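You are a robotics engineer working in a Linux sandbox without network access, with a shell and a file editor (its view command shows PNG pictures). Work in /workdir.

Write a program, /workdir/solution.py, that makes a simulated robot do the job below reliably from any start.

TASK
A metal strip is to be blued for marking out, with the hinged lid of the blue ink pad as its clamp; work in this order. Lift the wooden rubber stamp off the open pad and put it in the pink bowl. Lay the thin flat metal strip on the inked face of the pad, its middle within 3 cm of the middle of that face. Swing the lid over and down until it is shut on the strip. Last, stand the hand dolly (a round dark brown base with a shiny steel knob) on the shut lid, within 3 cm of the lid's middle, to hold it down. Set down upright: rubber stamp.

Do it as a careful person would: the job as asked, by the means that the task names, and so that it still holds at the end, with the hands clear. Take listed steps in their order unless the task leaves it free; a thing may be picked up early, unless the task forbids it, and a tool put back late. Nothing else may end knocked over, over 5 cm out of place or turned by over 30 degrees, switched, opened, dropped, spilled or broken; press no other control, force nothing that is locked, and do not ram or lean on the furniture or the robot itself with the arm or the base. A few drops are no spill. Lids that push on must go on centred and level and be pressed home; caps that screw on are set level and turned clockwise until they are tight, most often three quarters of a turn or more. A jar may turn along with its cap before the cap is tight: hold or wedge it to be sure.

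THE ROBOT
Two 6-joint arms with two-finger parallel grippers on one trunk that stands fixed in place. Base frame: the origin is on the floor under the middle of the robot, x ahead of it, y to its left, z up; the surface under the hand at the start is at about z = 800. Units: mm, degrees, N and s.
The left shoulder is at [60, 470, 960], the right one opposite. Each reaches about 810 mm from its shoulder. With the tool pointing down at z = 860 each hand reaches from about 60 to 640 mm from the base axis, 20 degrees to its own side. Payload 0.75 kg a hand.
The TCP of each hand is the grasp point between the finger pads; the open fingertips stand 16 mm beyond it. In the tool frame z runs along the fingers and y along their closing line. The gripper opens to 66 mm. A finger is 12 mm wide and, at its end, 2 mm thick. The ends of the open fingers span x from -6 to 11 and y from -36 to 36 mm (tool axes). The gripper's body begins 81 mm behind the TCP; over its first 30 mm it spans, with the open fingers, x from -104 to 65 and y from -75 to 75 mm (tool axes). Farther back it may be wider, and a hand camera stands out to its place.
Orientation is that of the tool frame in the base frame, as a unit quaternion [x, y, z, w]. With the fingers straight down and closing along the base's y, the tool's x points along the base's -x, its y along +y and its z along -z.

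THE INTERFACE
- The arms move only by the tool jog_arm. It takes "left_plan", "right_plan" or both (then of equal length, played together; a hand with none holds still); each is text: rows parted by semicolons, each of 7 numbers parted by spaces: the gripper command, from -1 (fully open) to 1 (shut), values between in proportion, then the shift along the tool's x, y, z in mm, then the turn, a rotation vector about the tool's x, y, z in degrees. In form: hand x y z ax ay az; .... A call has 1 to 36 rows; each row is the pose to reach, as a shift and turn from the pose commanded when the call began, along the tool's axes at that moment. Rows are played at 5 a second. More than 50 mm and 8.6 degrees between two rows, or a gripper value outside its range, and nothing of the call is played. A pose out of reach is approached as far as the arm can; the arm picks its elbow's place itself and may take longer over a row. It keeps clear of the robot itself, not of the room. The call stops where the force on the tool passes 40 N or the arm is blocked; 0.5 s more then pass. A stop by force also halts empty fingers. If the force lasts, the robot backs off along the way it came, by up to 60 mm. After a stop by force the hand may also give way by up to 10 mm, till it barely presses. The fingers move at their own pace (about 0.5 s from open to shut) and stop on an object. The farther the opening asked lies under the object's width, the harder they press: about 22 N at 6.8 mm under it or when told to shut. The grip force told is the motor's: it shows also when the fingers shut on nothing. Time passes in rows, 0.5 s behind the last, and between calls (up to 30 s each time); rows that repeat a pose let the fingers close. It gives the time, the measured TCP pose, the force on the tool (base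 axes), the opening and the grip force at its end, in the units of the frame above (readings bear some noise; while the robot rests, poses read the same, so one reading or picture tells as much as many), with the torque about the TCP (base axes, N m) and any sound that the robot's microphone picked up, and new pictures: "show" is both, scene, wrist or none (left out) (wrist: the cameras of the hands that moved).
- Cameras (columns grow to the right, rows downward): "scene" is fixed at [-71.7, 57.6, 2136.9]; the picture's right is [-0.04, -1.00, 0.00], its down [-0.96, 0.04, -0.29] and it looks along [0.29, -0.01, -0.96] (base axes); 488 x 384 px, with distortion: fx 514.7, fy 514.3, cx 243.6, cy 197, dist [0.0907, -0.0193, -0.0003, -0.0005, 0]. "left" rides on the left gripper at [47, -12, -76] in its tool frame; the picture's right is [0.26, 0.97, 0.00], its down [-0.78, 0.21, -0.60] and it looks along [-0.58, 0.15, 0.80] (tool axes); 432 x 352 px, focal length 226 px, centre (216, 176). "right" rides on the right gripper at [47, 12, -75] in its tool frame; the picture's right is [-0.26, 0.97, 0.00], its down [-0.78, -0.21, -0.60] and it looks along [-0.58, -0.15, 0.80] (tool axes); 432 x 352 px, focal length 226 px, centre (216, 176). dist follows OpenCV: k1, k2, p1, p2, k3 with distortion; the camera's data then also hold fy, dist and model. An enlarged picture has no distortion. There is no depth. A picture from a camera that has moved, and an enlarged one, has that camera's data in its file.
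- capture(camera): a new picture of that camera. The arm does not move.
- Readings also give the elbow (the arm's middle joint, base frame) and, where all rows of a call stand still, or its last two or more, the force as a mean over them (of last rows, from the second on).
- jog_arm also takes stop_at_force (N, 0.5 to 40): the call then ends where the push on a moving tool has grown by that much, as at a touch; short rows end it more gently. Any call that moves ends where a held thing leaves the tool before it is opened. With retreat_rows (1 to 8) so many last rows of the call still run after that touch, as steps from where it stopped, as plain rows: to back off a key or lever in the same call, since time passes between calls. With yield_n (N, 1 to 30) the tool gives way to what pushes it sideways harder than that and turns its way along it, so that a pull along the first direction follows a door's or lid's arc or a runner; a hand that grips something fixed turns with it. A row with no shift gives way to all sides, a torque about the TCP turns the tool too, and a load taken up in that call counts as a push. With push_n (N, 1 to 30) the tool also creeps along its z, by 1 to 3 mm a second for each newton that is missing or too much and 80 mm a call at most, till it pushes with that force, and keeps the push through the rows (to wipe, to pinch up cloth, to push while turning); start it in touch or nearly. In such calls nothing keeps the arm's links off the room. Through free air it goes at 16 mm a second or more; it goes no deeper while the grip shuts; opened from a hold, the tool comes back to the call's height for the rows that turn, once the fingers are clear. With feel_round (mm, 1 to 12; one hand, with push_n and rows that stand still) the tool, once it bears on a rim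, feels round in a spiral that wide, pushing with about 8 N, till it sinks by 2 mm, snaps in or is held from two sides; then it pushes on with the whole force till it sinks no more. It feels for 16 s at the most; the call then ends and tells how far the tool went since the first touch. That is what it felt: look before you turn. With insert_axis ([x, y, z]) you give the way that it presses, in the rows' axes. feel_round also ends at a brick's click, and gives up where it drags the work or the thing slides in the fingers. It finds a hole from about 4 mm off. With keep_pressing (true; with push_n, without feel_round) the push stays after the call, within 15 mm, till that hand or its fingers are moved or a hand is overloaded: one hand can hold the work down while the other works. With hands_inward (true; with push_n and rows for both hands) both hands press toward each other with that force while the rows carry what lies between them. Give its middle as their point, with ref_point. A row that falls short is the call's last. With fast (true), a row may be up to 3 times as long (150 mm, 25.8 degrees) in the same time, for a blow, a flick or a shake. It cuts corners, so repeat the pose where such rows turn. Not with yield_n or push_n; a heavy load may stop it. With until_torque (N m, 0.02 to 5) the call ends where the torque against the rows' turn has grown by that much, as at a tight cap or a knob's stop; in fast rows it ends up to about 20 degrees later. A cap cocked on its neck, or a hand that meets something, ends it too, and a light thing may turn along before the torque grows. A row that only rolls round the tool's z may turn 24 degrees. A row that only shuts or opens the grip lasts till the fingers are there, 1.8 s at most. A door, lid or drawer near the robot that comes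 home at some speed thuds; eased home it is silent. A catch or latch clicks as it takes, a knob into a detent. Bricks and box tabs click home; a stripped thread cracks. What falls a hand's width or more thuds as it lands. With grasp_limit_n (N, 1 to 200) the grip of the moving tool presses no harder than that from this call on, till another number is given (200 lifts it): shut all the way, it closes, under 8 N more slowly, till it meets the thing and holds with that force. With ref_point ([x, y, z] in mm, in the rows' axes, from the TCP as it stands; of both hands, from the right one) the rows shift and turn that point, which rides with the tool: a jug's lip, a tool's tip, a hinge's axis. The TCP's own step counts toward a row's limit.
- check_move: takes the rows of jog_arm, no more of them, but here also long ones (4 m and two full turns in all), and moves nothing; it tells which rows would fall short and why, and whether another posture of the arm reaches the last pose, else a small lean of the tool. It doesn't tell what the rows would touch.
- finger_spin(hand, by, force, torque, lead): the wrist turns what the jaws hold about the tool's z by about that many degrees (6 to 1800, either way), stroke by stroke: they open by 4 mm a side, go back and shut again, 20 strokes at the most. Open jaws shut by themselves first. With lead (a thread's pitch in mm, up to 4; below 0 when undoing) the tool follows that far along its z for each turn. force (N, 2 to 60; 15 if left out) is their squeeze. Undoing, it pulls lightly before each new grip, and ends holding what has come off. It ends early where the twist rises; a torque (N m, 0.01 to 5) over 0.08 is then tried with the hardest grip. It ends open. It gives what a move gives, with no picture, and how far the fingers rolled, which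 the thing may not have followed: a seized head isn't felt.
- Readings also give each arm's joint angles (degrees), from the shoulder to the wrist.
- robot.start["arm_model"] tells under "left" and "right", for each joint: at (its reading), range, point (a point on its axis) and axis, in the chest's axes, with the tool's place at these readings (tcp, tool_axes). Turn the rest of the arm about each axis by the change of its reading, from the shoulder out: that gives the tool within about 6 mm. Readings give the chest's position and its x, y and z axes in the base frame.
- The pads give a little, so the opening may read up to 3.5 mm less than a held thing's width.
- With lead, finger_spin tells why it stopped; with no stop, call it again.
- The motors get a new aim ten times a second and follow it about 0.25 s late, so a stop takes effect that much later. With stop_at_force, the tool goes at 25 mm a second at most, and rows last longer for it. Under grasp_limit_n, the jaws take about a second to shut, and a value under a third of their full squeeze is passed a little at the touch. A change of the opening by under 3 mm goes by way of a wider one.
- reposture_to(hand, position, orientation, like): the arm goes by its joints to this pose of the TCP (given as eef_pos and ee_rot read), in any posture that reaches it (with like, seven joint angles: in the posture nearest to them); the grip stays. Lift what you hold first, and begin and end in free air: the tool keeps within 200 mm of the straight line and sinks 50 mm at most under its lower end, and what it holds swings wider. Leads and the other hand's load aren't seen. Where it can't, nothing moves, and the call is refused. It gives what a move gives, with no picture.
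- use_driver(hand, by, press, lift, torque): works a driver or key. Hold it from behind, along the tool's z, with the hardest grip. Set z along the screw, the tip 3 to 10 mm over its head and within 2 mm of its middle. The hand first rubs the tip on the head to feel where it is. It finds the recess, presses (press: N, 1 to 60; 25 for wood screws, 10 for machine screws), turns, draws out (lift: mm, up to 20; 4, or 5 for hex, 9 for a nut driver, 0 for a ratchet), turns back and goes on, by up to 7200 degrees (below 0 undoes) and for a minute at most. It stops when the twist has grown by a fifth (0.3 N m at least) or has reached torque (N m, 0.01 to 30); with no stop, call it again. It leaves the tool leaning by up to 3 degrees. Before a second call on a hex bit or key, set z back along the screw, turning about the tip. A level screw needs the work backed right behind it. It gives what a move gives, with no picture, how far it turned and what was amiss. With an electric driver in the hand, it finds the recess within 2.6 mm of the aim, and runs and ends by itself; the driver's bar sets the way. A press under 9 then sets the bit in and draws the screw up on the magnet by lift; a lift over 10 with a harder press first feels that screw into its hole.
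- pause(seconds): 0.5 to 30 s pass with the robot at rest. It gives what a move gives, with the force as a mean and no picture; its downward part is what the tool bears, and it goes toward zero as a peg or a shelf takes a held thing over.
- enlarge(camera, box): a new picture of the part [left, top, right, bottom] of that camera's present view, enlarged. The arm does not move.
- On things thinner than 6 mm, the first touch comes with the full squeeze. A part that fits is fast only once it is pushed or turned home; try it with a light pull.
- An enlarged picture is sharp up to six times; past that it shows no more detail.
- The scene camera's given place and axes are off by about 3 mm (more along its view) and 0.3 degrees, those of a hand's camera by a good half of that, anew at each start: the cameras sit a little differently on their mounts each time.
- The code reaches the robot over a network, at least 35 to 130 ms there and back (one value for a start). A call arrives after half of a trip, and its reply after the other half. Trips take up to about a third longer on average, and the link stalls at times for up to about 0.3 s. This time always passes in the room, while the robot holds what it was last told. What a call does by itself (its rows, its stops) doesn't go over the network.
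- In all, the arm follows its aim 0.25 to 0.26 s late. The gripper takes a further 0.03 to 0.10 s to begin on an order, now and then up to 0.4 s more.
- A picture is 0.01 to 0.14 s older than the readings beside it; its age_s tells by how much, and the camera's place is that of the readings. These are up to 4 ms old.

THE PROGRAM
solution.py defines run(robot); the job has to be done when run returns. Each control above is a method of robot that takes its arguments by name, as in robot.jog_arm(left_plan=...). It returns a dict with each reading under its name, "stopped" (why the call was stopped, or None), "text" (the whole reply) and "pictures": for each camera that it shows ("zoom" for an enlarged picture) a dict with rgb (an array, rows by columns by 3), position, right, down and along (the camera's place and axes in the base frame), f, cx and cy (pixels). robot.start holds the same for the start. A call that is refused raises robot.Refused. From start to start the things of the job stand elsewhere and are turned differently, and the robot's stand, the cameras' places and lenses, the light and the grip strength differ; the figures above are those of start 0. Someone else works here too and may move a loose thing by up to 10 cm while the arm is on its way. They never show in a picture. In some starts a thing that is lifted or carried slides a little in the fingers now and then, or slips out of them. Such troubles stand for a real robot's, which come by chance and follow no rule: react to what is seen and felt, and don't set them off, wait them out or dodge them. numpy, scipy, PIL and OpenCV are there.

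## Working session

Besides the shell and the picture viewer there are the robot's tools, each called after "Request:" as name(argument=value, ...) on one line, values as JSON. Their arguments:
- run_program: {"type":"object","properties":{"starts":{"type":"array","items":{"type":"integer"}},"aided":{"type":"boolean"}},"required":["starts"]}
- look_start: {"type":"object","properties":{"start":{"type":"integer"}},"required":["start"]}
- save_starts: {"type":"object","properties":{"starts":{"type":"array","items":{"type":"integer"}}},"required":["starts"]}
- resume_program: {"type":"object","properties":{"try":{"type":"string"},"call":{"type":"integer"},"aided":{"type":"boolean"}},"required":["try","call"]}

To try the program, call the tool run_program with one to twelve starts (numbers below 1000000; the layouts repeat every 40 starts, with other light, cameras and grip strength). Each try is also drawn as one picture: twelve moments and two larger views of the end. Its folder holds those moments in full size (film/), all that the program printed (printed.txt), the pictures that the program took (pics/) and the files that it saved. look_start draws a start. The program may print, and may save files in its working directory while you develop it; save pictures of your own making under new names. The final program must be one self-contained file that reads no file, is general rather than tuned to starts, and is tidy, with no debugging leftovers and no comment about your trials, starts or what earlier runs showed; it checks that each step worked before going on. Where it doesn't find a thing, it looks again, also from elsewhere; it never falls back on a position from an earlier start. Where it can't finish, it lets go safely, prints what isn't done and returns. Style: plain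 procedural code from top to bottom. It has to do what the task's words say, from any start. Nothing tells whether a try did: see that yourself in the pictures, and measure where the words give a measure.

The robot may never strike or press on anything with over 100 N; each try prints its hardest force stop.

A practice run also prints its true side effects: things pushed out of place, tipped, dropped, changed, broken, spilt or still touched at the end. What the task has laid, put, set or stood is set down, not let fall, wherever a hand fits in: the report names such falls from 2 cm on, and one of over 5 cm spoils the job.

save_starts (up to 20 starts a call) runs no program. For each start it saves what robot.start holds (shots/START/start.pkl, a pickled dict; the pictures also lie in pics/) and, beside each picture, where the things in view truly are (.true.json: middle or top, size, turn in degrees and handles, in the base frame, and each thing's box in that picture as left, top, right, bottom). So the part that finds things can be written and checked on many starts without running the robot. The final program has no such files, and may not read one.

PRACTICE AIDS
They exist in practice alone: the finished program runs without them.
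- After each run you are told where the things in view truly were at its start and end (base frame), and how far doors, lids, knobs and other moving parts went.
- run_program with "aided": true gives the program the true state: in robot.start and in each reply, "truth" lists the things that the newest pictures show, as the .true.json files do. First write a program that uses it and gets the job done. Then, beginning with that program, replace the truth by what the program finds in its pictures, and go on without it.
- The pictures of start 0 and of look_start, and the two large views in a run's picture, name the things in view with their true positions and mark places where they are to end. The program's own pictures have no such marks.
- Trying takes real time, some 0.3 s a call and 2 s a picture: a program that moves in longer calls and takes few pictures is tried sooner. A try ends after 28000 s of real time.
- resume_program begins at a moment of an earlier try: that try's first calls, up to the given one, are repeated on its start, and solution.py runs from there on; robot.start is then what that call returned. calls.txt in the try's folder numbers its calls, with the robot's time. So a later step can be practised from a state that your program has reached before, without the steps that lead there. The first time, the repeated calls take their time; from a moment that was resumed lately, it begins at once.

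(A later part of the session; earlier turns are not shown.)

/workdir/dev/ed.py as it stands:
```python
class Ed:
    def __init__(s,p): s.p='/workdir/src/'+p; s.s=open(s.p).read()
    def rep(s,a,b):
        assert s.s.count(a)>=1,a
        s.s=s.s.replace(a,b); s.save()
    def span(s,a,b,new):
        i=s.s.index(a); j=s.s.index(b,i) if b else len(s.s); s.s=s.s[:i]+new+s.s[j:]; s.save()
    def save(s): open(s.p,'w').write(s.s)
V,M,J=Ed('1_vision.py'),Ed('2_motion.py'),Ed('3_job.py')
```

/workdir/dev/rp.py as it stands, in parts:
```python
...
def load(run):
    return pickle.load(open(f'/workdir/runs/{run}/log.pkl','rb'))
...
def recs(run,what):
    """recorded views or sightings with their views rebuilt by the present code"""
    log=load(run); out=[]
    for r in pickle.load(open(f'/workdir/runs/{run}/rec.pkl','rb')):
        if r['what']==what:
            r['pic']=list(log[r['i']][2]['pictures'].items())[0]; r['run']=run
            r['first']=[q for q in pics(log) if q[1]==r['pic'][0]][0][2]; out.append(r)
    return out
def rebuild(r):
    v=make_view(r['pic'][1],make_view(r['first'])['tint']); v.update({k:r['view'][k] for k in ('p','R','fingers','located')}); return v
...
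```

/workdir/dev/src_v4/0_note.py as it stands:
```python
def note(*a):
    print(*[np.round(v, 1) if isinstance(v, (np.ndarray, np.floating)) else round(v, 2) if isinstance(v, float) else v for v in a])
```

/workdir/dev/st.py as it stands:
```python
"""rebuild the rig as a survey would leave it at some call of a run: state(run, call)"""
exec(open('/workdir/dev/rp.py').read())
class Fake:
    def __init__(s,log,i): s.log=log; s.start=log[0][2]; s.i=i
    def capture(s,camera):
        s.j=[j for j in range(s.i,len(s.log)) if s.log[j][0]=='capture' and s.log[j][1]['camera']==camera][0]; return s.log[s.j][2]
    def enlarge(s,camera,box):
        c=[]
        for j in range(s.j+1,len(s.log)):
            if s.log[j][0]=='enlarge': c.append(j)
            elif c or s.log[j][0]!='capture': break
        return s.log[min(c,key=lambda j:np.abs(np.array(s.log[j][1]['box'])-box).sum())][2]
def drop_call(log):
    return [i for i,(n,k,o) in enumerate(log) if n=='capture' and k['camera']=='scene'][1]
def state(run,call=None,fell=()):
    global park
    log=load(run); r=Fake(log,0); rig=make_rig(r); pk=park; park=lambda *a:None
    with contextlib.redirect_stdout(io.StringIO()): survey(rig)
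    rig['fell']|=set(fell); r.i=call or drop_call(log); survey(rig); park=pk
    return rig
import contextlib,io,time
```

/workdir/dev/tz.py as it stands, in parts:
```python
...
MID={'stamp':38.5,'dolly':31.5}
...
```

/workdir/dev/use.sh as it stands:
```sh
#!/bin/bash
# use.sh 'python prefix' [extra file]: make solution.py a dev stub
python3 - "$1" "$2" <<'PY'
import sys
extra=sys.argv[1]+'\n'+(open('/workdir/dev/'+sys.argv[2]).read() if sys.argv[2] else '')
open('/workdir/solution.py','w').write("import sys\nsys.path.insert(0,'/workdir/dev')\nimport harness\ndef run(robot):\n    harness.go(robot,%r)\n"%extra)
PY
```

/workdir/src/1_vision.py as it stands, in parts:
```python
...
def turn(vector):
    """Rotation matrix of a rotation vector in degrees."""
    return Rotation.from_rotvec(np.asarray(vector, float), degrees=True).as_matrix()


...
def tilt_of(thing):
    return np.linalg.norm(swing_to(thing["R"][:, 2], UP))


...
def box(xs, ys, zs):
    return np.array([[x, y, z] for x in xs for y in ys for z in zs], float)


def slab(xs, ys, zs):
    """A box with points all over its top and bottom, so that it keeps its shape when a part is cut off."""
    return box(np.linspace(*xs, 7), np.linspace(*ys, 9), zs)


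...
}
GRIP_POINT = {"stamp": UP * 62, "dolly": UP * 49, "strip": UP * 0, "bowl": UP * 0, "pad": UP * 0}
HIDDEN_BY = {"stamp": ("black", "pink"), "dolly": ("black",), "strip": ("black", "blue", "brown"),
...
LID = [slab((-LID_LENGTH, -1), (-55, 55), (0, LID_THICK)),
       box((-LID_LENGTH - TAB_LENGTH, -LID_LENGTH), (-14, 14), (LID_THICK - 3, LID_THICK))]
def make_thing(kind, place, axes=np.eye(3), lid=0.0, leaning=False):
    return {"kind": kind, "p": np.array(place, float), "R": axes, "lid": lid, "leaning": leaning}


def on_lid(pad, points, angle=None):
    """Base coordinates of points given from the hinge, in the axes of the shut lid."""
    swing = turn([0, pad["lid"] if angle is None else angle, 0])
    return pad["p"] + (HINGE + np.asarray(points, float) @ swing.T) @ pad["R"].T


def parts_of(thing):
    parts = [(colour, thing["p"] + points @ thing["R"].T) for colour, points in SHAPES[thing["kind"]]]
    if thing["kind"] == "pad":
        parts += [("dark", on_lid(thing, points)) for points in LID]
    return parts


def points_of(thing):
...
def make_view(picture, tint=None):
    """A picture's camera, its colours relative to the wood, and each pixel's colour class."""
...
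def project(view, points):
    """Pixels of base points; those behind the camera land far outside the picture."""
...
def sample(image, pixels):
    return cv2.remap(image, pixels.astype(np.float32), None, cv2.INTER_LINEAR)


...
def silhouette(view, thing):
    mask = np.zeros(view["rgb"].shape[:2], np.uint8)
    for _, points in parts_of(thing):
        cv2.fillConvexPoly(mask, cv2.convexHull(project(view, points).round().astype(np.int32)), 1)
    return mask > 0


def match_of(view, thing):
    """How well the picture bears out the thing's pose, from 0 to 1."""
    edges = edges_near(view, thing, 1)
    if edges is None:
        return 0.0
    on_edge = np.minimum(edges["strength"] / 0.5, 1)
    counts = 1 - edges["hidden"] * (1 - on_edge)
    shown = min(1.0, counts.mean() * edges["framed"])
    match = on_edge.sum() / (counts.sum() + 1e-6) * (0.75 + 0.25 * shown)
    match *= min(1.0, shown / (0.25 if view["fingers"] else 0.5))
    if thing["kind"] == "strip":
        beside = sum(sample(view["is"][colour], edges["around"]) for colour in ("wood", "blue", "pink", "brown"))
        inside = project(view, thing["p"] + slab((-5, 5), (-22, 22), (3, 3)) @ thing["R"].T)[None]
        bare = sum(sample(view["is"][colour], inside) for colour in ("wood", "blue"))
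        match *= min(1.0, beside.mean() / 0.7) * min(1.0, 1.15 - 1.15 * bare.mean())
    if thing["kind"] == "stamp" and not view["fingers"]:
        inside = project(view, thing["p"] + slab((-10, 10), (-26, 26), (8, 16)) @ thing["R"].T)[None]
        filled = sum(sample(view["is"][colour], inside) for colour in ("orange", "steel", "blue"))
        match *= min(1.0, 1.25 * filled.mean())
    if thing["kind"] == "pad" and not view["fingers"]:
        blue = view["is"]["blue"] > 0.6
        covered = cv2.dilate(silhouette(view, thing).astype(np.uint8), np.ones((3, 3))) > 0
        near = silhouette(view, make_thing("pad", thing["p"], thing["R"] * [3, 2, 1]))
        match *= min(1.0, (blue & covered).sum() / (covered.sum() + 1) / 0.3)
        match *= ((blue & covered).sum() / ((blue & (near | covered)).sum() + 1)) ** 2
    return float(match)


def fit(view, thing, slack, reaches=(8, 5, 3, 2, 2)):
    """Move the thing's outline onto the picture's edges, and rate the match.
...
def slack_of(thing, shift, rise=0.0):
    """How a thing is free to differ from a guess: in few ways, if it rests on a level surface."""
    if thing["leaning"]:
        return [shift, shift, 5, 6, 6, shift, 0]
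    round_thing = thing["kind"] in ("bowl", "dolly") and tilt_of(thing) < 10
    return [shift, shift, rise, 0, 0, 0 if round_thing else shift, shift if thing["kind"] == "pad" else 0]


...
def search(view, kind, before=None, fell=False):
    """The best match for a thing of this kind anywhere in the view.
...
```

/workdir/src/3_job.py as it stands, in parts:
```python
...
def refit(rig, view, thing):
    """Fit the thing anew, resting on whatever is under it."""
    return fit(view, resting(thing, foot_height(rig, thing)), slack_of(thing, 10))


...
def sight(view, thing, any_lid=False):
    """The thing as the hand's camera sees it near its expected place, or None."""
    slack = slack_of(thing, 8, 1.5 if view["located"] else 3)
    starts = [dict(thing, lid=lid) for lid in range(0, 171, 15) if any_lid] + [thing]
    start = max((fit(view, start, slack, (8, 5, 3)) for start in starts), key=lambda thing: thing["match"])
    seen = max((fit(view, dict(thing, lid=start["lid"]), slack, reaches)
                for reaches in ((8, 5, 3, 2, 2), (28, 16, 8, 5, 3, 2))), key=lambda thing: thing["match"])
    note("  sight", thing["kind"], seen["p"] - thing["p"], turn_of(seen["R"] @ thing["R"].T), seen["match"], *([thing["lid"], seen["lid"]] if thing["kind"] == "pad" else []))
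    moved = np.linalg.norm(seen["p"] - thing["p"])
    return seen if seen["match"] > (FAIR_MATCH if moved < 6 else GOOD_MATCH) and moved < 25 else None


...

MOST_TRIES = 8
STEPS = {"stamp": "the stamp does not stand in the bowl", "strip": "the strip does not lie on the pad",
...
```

View /workdir/dev/a.png

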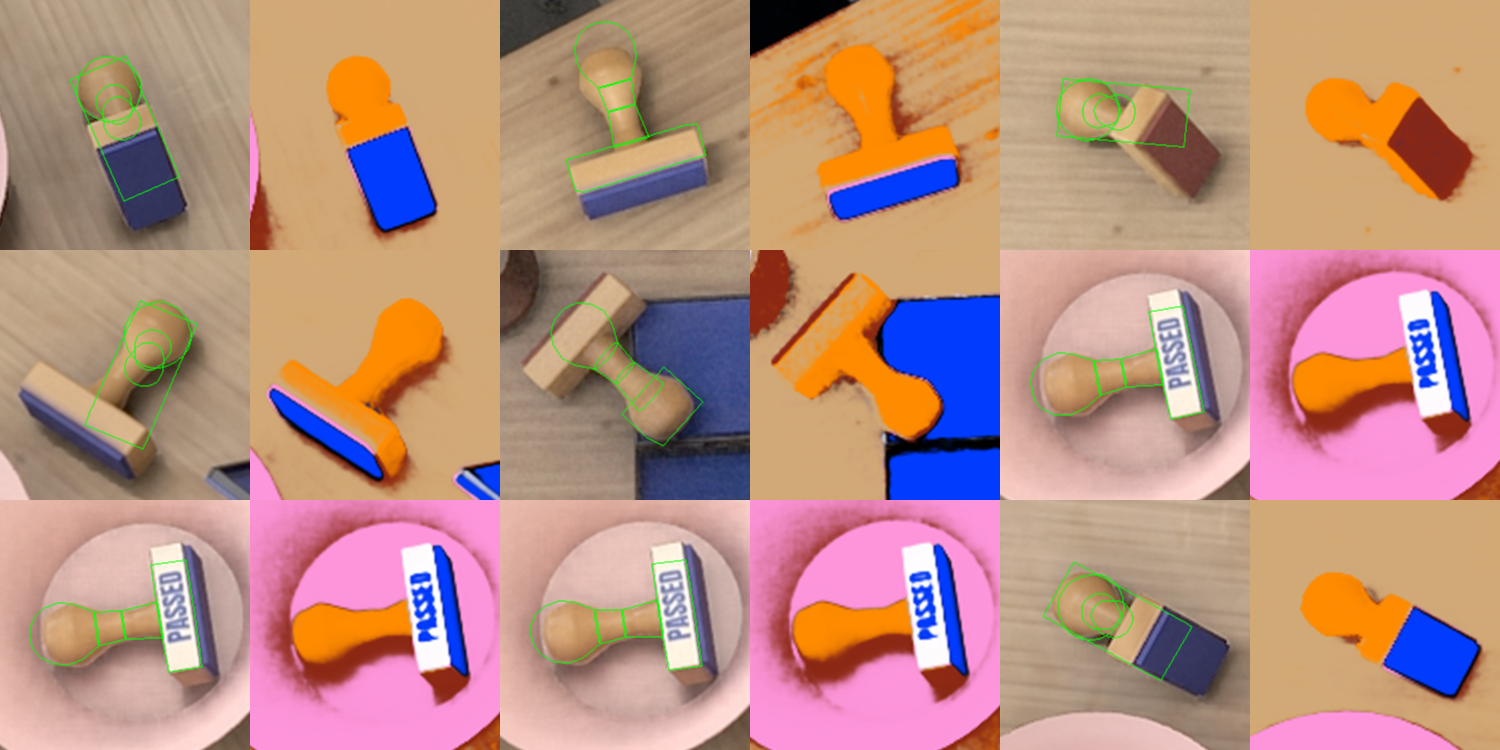

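```bash
cd /workdir && cat > /tmp/e.py <<'EOF'
exec(open('/workdir/dev/ed.py').read())
V.rep('''GRIP_POINT = {''','''RUBBER = box((-13, 13), (-29, 29), (0, 4))
GRIP_POINT = {''')
V.rep('''        parts += [("dark", on_lid(thing, points)) for points in LID]
''','''        parts += [("dark", on_lid(thing, points)) for points in LID]
    if thing["kind"] == "stamp" and thing["R"][2, 2] < 0.5:
        parts += [("dark", thing["p"] + RUBBER @ thing["R"].T)]
''')
V.rep('''        inside = project(view, thing["p"] + slab((-10, 10), (-26, 26), (8, 16)) @ thing["R"].T)[None]
        filled = sum(sample(view["is"][colour], inside) for colour in ("orange", "steel", "blue"))
        match *= min(1.0, 1.25 * filled.mean())
''','''        covered = silhouette(view, thing)
        near = cv2.dilate(covered.astype(np.uint8), np.ones((3, 3)), iterations=int(covered.sum() ** 0.5 / 4)) > 0
        filled = sum(view["is"][colour][covered] for colour in ("orange", "steel", "blue", "brown"))
        beside = view["is"]["orange"][near & ~covered]
        match *= min(1.0, 1.15 * filled.sum() / (covered.sum() + 1))
        match *= min(1.0, 1.25 - beside.sum() / (covered.sum() + 1))
''')
EOF
python /tmp/e.py; time python dev/tz.py all; cat dev/tv.py | head -40
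```

```text
031_start201 28 stamp tilt 90/90 err [ 0.8 -0.6 -0.5] m 0.95  
031_start202 36 stamp tilt 110/110 err [ 0.6 -0.5  0.8] m 0.72  
031_start203 26 stamp tilt 90/90 err [-0.4 -0.8 -0.5] m 0.99  
031_start205 29 stamp tilt 90/90 err [-1.8  0.3 -0.5] m 0.91  
031_start207 29 stamp tilt 110/110 err [ 0.6 -0.2  0.8] m 0.89  
031_start209 24 stamp tilt 22/23 err [ 0.2 -0.3 -1.9] m 0.98 L 
031_start210 34 stamp tilt 90/90 err [-1.3 -0.4 -0.5] m 0.89  
034_start203 27 stamp tilt 83/90 err [ -4.4  -1.1 -10.5] m 0.77  BAD
034_start209 26 stamp tilt 90/90 err [-0.  -0.5 -0.5] m 0.99  
034_start209 190 dolly tilt 107/102 err [-0.   0.1  0.8] m 0.88 L 
034_start223 26 stamp tilt 90/90 err [-0.2 -1.  -0.5] m 0.93  
034_start223 44 stamp tilt 90/90 err [ 0.3 -0.4 -0.5] m 0.93  
034_start223 63 stamp tilt 90/90 err [-0.3 -0.9 -0.5] m 0.93  
034_start225 146 dolly tilt 25/24 err [-1.  -1.2 -1.9] m 0.92 L 
034_start226 34 stamp tilt 110/110 err [-0.4 -0.2  0.8] m 0.78  
034_start227 168 dolly tilt 25/28 err [ 0.2 -1.7 -2.3] m 0.89 L 
034_start229 26 stamp tilt 90/90 err [ 0.2 -1.  -0.5] m 0.98  
17 cases [0.72, 0.77, 0.78, 0.88, 0.89, 0.89, 0.89, 0.91, 0.92, 0.93, 0.93, 0.93, 0.95, 0.98, 0.98, 0.99, 0.99]
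import sys,json,pickle,time; exec(open('src/1_vision.py').read())
np.set_printoptions(suppress=True,linewidth=200,precision=1)
N={'pad':'ink pad','stamp':'rubber stamp','strip':'aluminium offcut','dolly':'hand dolly','bowl':'pink bowl'}
M={k:[] for k in N}
for s in map(int,sys.argv[1:]):
    P=pickle.load(open(f'shots/{s}/start.pkl','rb'))['pictures']['scene']; T={t['name']:t.get('centre',t.get('top')) for t in json.load(open(f'shots/{s}/pics/000_scene.true.json'))['things']}
    v=make_view(P); off=None
    for k in N:
        t=search(v,k)
        if not t['match']: print(s,k,'none'); continue
        if k=='stamp': t=fit(v,resting(t,813),slack_of(t,10))
        e=t['p'][:2]-T[N[k]][:2] if N[k] in T else np.zeros(2)*np.nan
        if off is None: off=e
        else: e=e-off
        M[k].append(t['match'])
        if not np.linalg.norm(e)<9 or t['match']<0.65 or tilt_of(t)>5: print(s,k,e,round(t['match'],2),round(tilt_of(t)))
print({k:np.round(np.percentile(m,[0,10,50]),2).tolist() for k,m in M.items()})
real	0m17.232s
user	0m31.833s
sys	0m0.160s
```

```bash
cd /workdir && cat > /tmp/e.py <<'EOF'
exec(open('/workdir/dev/ed.py').read())
J.span('''    slack = slack_of(thing, 8, 1.5 if view["located"] else 3)''','''    note("  sight"''','''    slack = slack_of(thing, 8, 1.5 if view["located"] else 3)
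    slacks = [slack, [3, 3, 12, 8, 8, 8, 0]] if tilt_of(thing) > 10 else [slack]
    starts = [dict(thing, lid=lid) for lid in range(0, 171, 15) if any_lid] + [thing]
    start = max((fit(view, start, slack, (8, 5, 3)) for start in starts), key=lambda thing: thing["match"])
    seen = max((fit(view, dict(thing, lid=start["lid"]), slack, reaches) for slack in slacks
                for reaches in ((8, 5, 3, 2, 2), (28, 16, 8, 5, 3, 2))), key=lambda thing: thing["match"])
''')
J.rep("MOST_TRIES = 8","MOST_TRIES = 12")
EOF
python /tmp/e.py; python dev/tv.py $(ls shots) & python - <<'EOF'
exec(open('dev/tz.py').read().split("if __name__")[0])
C=pickle.load(open('/tmp/tz.pkl','rb'))
for d0,run,i,kind,t,pic,tint,things,off in C:
    v=make_view(pic,tint); th=refit({'things':things},v,search(v,kind,None,True)); log=load(run); out=[]
    for r in recs(run,'sight'):
        tt=tru(log[r['i']][2],kind)
        if r['i']>i and r['thing']['kind']==kind and tt and np.linalg.norm(np.array(tt[0])-t[0])<2 and len(out)<4:
            with contextlib.redirect_stdout(io.StringIO()): s=sight(rebuild(r),th)
            out.append(f"{s['p']+s['R'][:,2]*MID[kind]-t[0]-off} {tilt_of(s):.0f} {s['match']:.2f}" if s else 'None')
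    print(run,kind,t[2],' | '.join(out))
EOF
wait
```

```text
031_start201 stamp 90 
031_start202 stamp 110 [ 0.9 -0.2  0.1] 110 0.97 | [ 0.6 -0.6  0.8] 110 0.84
031_start203 stamp 90 
031_start205 stamp 90 [-0.5  0.2 -1.1] 90 0.97 | [-1.5 -0.3  0.3] 90 0.78 | [-2.1  0.  -2.1] 85 0.78
031_start207 stamp 110 [0.4 0.4 0.4] 110 0.97 | [ 0.2 -0.3  1.1] 110 0.90
031_start209 stamp 22 [-2.1 -1.2  2. ] 22 0.86 | [-3.1 -0.7  3.1] 22 0.87
031_start210 stamp 90 [-0.3 -0.  -1.5] 90 0.98 | [-0.8  0.1 -0. ] 90 0.84
034_start203 stamp 83 [-0.6  0.5  0.7] 81 0.97 | [-0.8  0.4  1.3] 81 0.97 | [-1.1 -0.6  3. ] 88 0.97 | [-0.3 -0.1  1.1] 81 0.97
034_start209 stamp 90 [0.4 0.  0.5] 88 0.96 | [-0.6 -0.2  1.7] 89 0.76
034_start209 dolly 107 [ 2.9 -0.2 -4.7] 109 0.84 | [-1.  -0.7  0.3] 107 0.63 | [-0.3 -0.2 -0.1] 107 0.66
034_start223 stamp 90 [ 0.6 -1.  -1.1] 89 0.82 | [ 0.9 -0.4 -0.4] 95 0.57
034_start223 stamp 90 [ 0.   0.4 -0.5] 90 0.92
034_start223 stamp 90 [-0.7 -0.3 -0.3] 90 0.84 | [-1.1 -0.1 -2.9] 98 0.58 | [-0.5 -0.2 -0.6] 90 0.91
034_start225 dolly 25 [-0.3 -0.7 -2. ] 25 0.86 | [ 0.2 -1.3 -1.7] 27 0.77
034_start226 stamp 110 [-0.2  0.   0.4] 111 0.99 | [-0.5 -0.1  0.7] 110 0.89
034_start227 dolly 25 [-0.  -0.4  1.2] 25 0.89 | [-0.  -0.6  0.9] 25 0.90
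034_start229 stamp 90 [ 0.5 -2.2 -0.1] 89 0.88 | [-1.1 -0.8  2.3] 90 0.80
10 pad [3.  9.9] 0.94 0
19 pad [ 5.9 -7.6] 0.99 0
25 dolly [ 0.6 -0.7] 0.55 0
34 strip [  87.9 -137.9] 0.7 0
{'pad': [0.91, 0.94, 0.98], 'stamp': [0.69, 0.73, 0.86], 'strip': [0.7, 0.98, 1.0], 'dolly': [0.55, 0.84, 0.88], 'bowl': [0.88, 0.93, 1.0]}
```

```bash
cd /workdir && cat > dev/tu.py <<'EOF'
"""surveys of past runs, replayed: match of the upright stamp then and now"""
exec(open('/workdir/dev/st.py').read())
import os,re
from multiprocessing import Pool
def one(d):
    run=os.path.basename(d); log=load(run); out=[]
    S=[i for i,(n,k,o) in enumerate(log) if n=='capture' and k['camera']=='scene']
    old=[l for l in open(d+'/debug.txt') if 'scene stamp' in l]
    for k in (0,len(S)-1):
        f=io.StringIO()
        with contextlib.redirect_stdout(f): rig=state(run,S[k] or 1)
        t=rig['things'].get('stamp'); o=float(old[0 if k==0 else -1].split(']')[1].split()[2])
        out.append((o,t['match'] if t else 0,tilt_of(t) if t else -1))
    return run,out
if __name__=='__main__':
    cv2.setNumThreads(1)
    with Pool(2) as p: r=p.map(one,sorted(glob.glob('/workdir/runs/02[678]*')+glob.glob('/workdir/runs/032*')))
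    for run,out in r:
        if any(b<0.8 or c>3 for a,b,c in out): print(run,np.round(out,2).tolist())
    a=np.array([o for _,o in r]); np.set_printoptions(precision=2); print(np.percentile(a[:,0,:2],[0,10,50],axis=0).T,np.percentile(a[:,1,:2],[0,10,50],axis=0).T)
EOF
time python dev/tu.py
```

```text
027_start93 [[0.98, 0.98, 0.0], [0.76, 0.76, 0.0]]
027_start96 [[0.93, 0.92, 0.0], [0.78, 0.78, 0.0]]
032_start218 [[0.98, 0.98, 0.0], [0.77, 0.77, 0.0]]
[[0.93 0.98 0.99]
 [0.92 0.98 0.99]] [[0.76 0.83 0.97]
 [0.76 0.83 0.98]]
real	2m14.234s
user	4m0.070s
sys	0m3.631s
```

```bash
cd /workdir && dev/use.sh "STEPS={k:STEPS[k] for k in ('stamp','strip')}; MOST_TRIES=5" ""; sed -n 64,68p runs/030_start100/calls.txt
```

```text
64 94.3 s jog_arm
65 95.9 s jog_arm
66 98.7 s jog_arm
67 98.8 s capture
68 99.3 s enlarge
```

Request:
resume_program(try="030_start100", call=66, aided=true)

```text
start 100: the program ran to its end; ended at 141 s after 31 calls; force stops 1, the hardest at 42 N; side effects: none; picture: runs/035_start100/film.png
truly, at the start (base frame, mm): rubber stamp middle [390.0, 184.0, 851.0], turned -90.0 degrees; pink bowl top [586.0, 24.0, 804.0], turned -169.0 degrees; aluminium offcut middle [249.0, 318.0, 801.0], turned -90.0 degrees; ink pad middle [400.0, 184.0, 806.0], turned -90.0 degrees; ink pad lid middle [461.0, 184.0, 841.0], turned to 120.6 degrees (shut 0.0, open 170.0); hand dolly middle [315.0, 80.0, 831.0], turned 0.0 degrees; large loaf tin set middle [645.0, -500.0, 855.0], turned -90.0 degrees; wood chip middle [550.0, 354.0, 802.0], turned -90.0 degrees
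truly, at the end (base frame, mm): rubber stamp middle [587.0, 23.0, 842.0], turned -71.0 degrees; aluminium offcut middle [400.0, 181.0, 814.0], turned 164.0 degrees; ink pad middle [401.0, 186.0, 806.0], turned -90.0 degrees; ink pad lid middle [463.0, 187.0, 840.0], turned to 121.8 degrees (shut 0.0, open 170.0); hand dolly middle [315.0, 80.0, 831.0], turned 0.0 degrees; wood chip middle [550.0, 354.0, 802.0], turned -90.0 degrees; large loaf tin set middle [645.0, -500.0, 855.0], turned -90.0 degrees
truly, parts that move: ink pad lid turns from 0 (shut) to 170 (open) degrees: 120.6 at the start, 120.6 to 121.8 on the way, 121.8 at the end
```

```bash
cd /workdir && grep -v "scene bowl\|scene stamp\|scene dolly\|locate" runs/035*/debug.txt | cut -c1-140 | head -40
```

```text
  scene pad [396.9 183.6 800. ] -0.2 120.71 1.0
  scene strip [342.3 215.8 800. ] 33.6 0.0 0.98
STEP strip 1 clock 98.7
pick strip left 81.9 z [ 11.5 -17.3 -97.8] 16.0 30.0 [396.9 183.6 813. ]
  sight strip [ 2.5 -1.2  0.4] [ 0. -0.  2.] 0.89
  sight strip [0.1 0.1 0.6] [ 0.  -0.  -0.6] 0.54
  miss [ 0.3  0.  -0.7]
  width 14.5 30.6
  hold [-6.1  0.5 17.5] [ -6.2 -10.3   0.8] 0.86 14.5
  hold [-5.7  0.8 16.6] [-7.9 -0.9  0.9] 0.88 14.5
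  sight pad [ 0.5  0.7 -1.9] [0.  0.  0.1] 0.92 120.71 124.54
  touch True [ 1.1 -0.1  6.8] tilt 0.6
  scene pad [398.9 184.6 800. ] 0.5 121.23 1.0
  scene strip [397.9 179.8 813. ] 74.0 0.0 1.0
```

```bash
cd /workdir && cat > dev/x_edge.py <<'EOF'
_survey,_sight=survey,sight
_fake=[True]
def survey(rig):
    _survey(rig)
    if _fake[0]: rig['things']['strip']=dict(make_thing('strip',[343,217,800],turn(UP*36)),match=1.0)
def sight(view,thing,any_lid=False):
    if thing['kind']=='strip' and _fake[0]: return thing
    return _sight(view,thing,any_lid)
_lift=lift_off
def lift_off(rig,hand):
    _fake[0]=False; _lift(rig,hand)
EOF
dev/use.sh "STEPS={k:STEPS[k] for k in ('stamp','strip')}; MOST_TRIES=3" x_edge.py
```

```text
(no output)
```

Request:
resume_program(try="030_start100", call=85, aided=true)

```text
start 100: the program ran to its end; ended at 166 s after 31 calls; force stops 0; side effects: offcut tipped; picture: runs/036_start100/film.png
truly, at the start (base frame, mm): rubber stamp middle [390.0, 184.0, 851.0], turned -90.0 degrees; pink bowl top [586.0, 24.0, 804.0], turned -169.0 degrees; aluminium offcut middle [249.0, 318.0, 801.0], turned -90.0 degrees; ink pad middle [400.0, 184.0, 806.0], turned -90.0 degrees; ink pad lid middle [461.0, 184.0, 841.0], turned to 120.6 degrees (shut 0.0, open 170.0); hand dolly middle [315.0, 80.0, 831.0], turned 0.0 degrees; large loaf tin set middle [645.0, -500.0, 855.0], turned -90.0 degrees; wood chip middle [550.0, 354.0, 802.0], turned -90.0 degrees
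truly, at the end (base frame, mm): rubber stamp middle [587.0, 23.0, 842.0], turned -71.0 degrees; aluminium offcut middle [394.0, 184.0, 814.0], turned 114.0 degrees; ink pad middle [398.0, 182.0, 806.0], turned -90.0 degrees; ink pad lid middle [460.0, 182.0, 840.0], turned to 122.3 degrees (shut 0.0, open 170.0); hand dolly middle [315.0, 80.0, 831.0], turned 0.0 degrees; wood chip middle [550.0, 354.0, 802.0], turned -90.0 degrees; large loaf tin set middle [645.0, -500.0, 855.0], turned -90.0 degrees
truly, parts that move: ink pad lid turns from 0 (shut) to 170 (open) degrees: 120.6 at the start, 120.6 to 122.3 on the way, 122.3 at the end
```

```bash
cd /workdir && grep -v "scene bowl\|scene stamp\|scene dolly\|locate" runs/036*/debug.txt | cut -c1-140 | head -40
```

```text
  scene pad [396.9 183.7 800. ] -0.2 120.77 0.99
  scene strip [312.8  79.6 800. ] 159.6 0.0 0.44
STEP strip 1 clock 124.0
pick strip left 81.9 z [ 12.2 -16.8 -97.8] 16.0 30.0 [396.9 183.7 813. ]
  miss [ 0.9 -0.7  0.9]
  width 1.8 32.7
  hold [-4.7  0.  22.6] [ 0.  0. -0.] 0.01 1.8
  hold [-5.4  2.6 21.9] [1.  0.7 1. ] 0.18 1.8
  sight pad [ 0.1  0.  -1.1] [-0. -0.  0.] 0.86 120.77 124.25
  touch True [-1.1 -0.7  2.8] tilt 0.1
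  scene pad [395.7 180.9 800. ] -0.1 121.72 1.0
  scene strip [391.3 182.7 813. ] 24.4 0.0 1.0
```

```bash
cd /workdir && ls && ls dev src && cat solution.py && wc -l src/*
```

```text
dev
pics
runs
shots
solution.py
src
start0
dev:
__pycache__
a.png
an1.py
an2.py
b.png
build.py
cal.py
col.py
dbg.sh
ea.py
ed.py
el.py
es.py
final_v1.py
fl.py
g.py
harness.py
kf.py
kin.py
lays.py
lib.py
m.py
m0.png
m10.png
m20.png
m30.png
mod.py
mont.py
odd.sh
reach.py
reg.py
reg2.py
replay.py
rp.py
side.py
src_v1
src_v2
src_v3
src_v4
st.py
stub.py
sum.sh
tab.py
tf.py
tp.py
ts.py
tu.py
tv.py
tz.py
use.sh
v1.py
v2.py
v3.py
v4.py
v5.py
x.py
x_dangle.py
x_drop.py
x_edge.py
x_grip.py
x_half.py
x_lid.py
x_lid2.py
x_pad.py

src:
0_note.py
1_vision.py
2_motion.py
3_job.py
import sys
sys.path.insert(0,'/workdir/dev')
import harness
def run(robot):
    harness.go(robot,"STEPS={k:STEPS[k] for k in ('stamp','strip')}; MOST_TRIES=3\n_survey,_sight=survey,sight\n_fake=[True]\ndef survey(rig):\n    _survey(rig)\n    if _fake[0]: rig['things']['strip']=dict(make_thing('strip',[343,217,800],turn(UP*36)),match=1.0)\ndef sight(view,thing,any_lid=False):\n    if thing['kind']=='strip' and _fake[0]: return thing\n    return _sight(view,thing,any_lid)\n_lift=lift_off\ndef lift_off(rig,hand):\n    _fake[0]=False; _lift(rig,hand)\n")
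    2 src/0_note.py
  452 src/1_vision.py
  339 src/2_motion.py
  660 src/3_job.py
 1453 total
```

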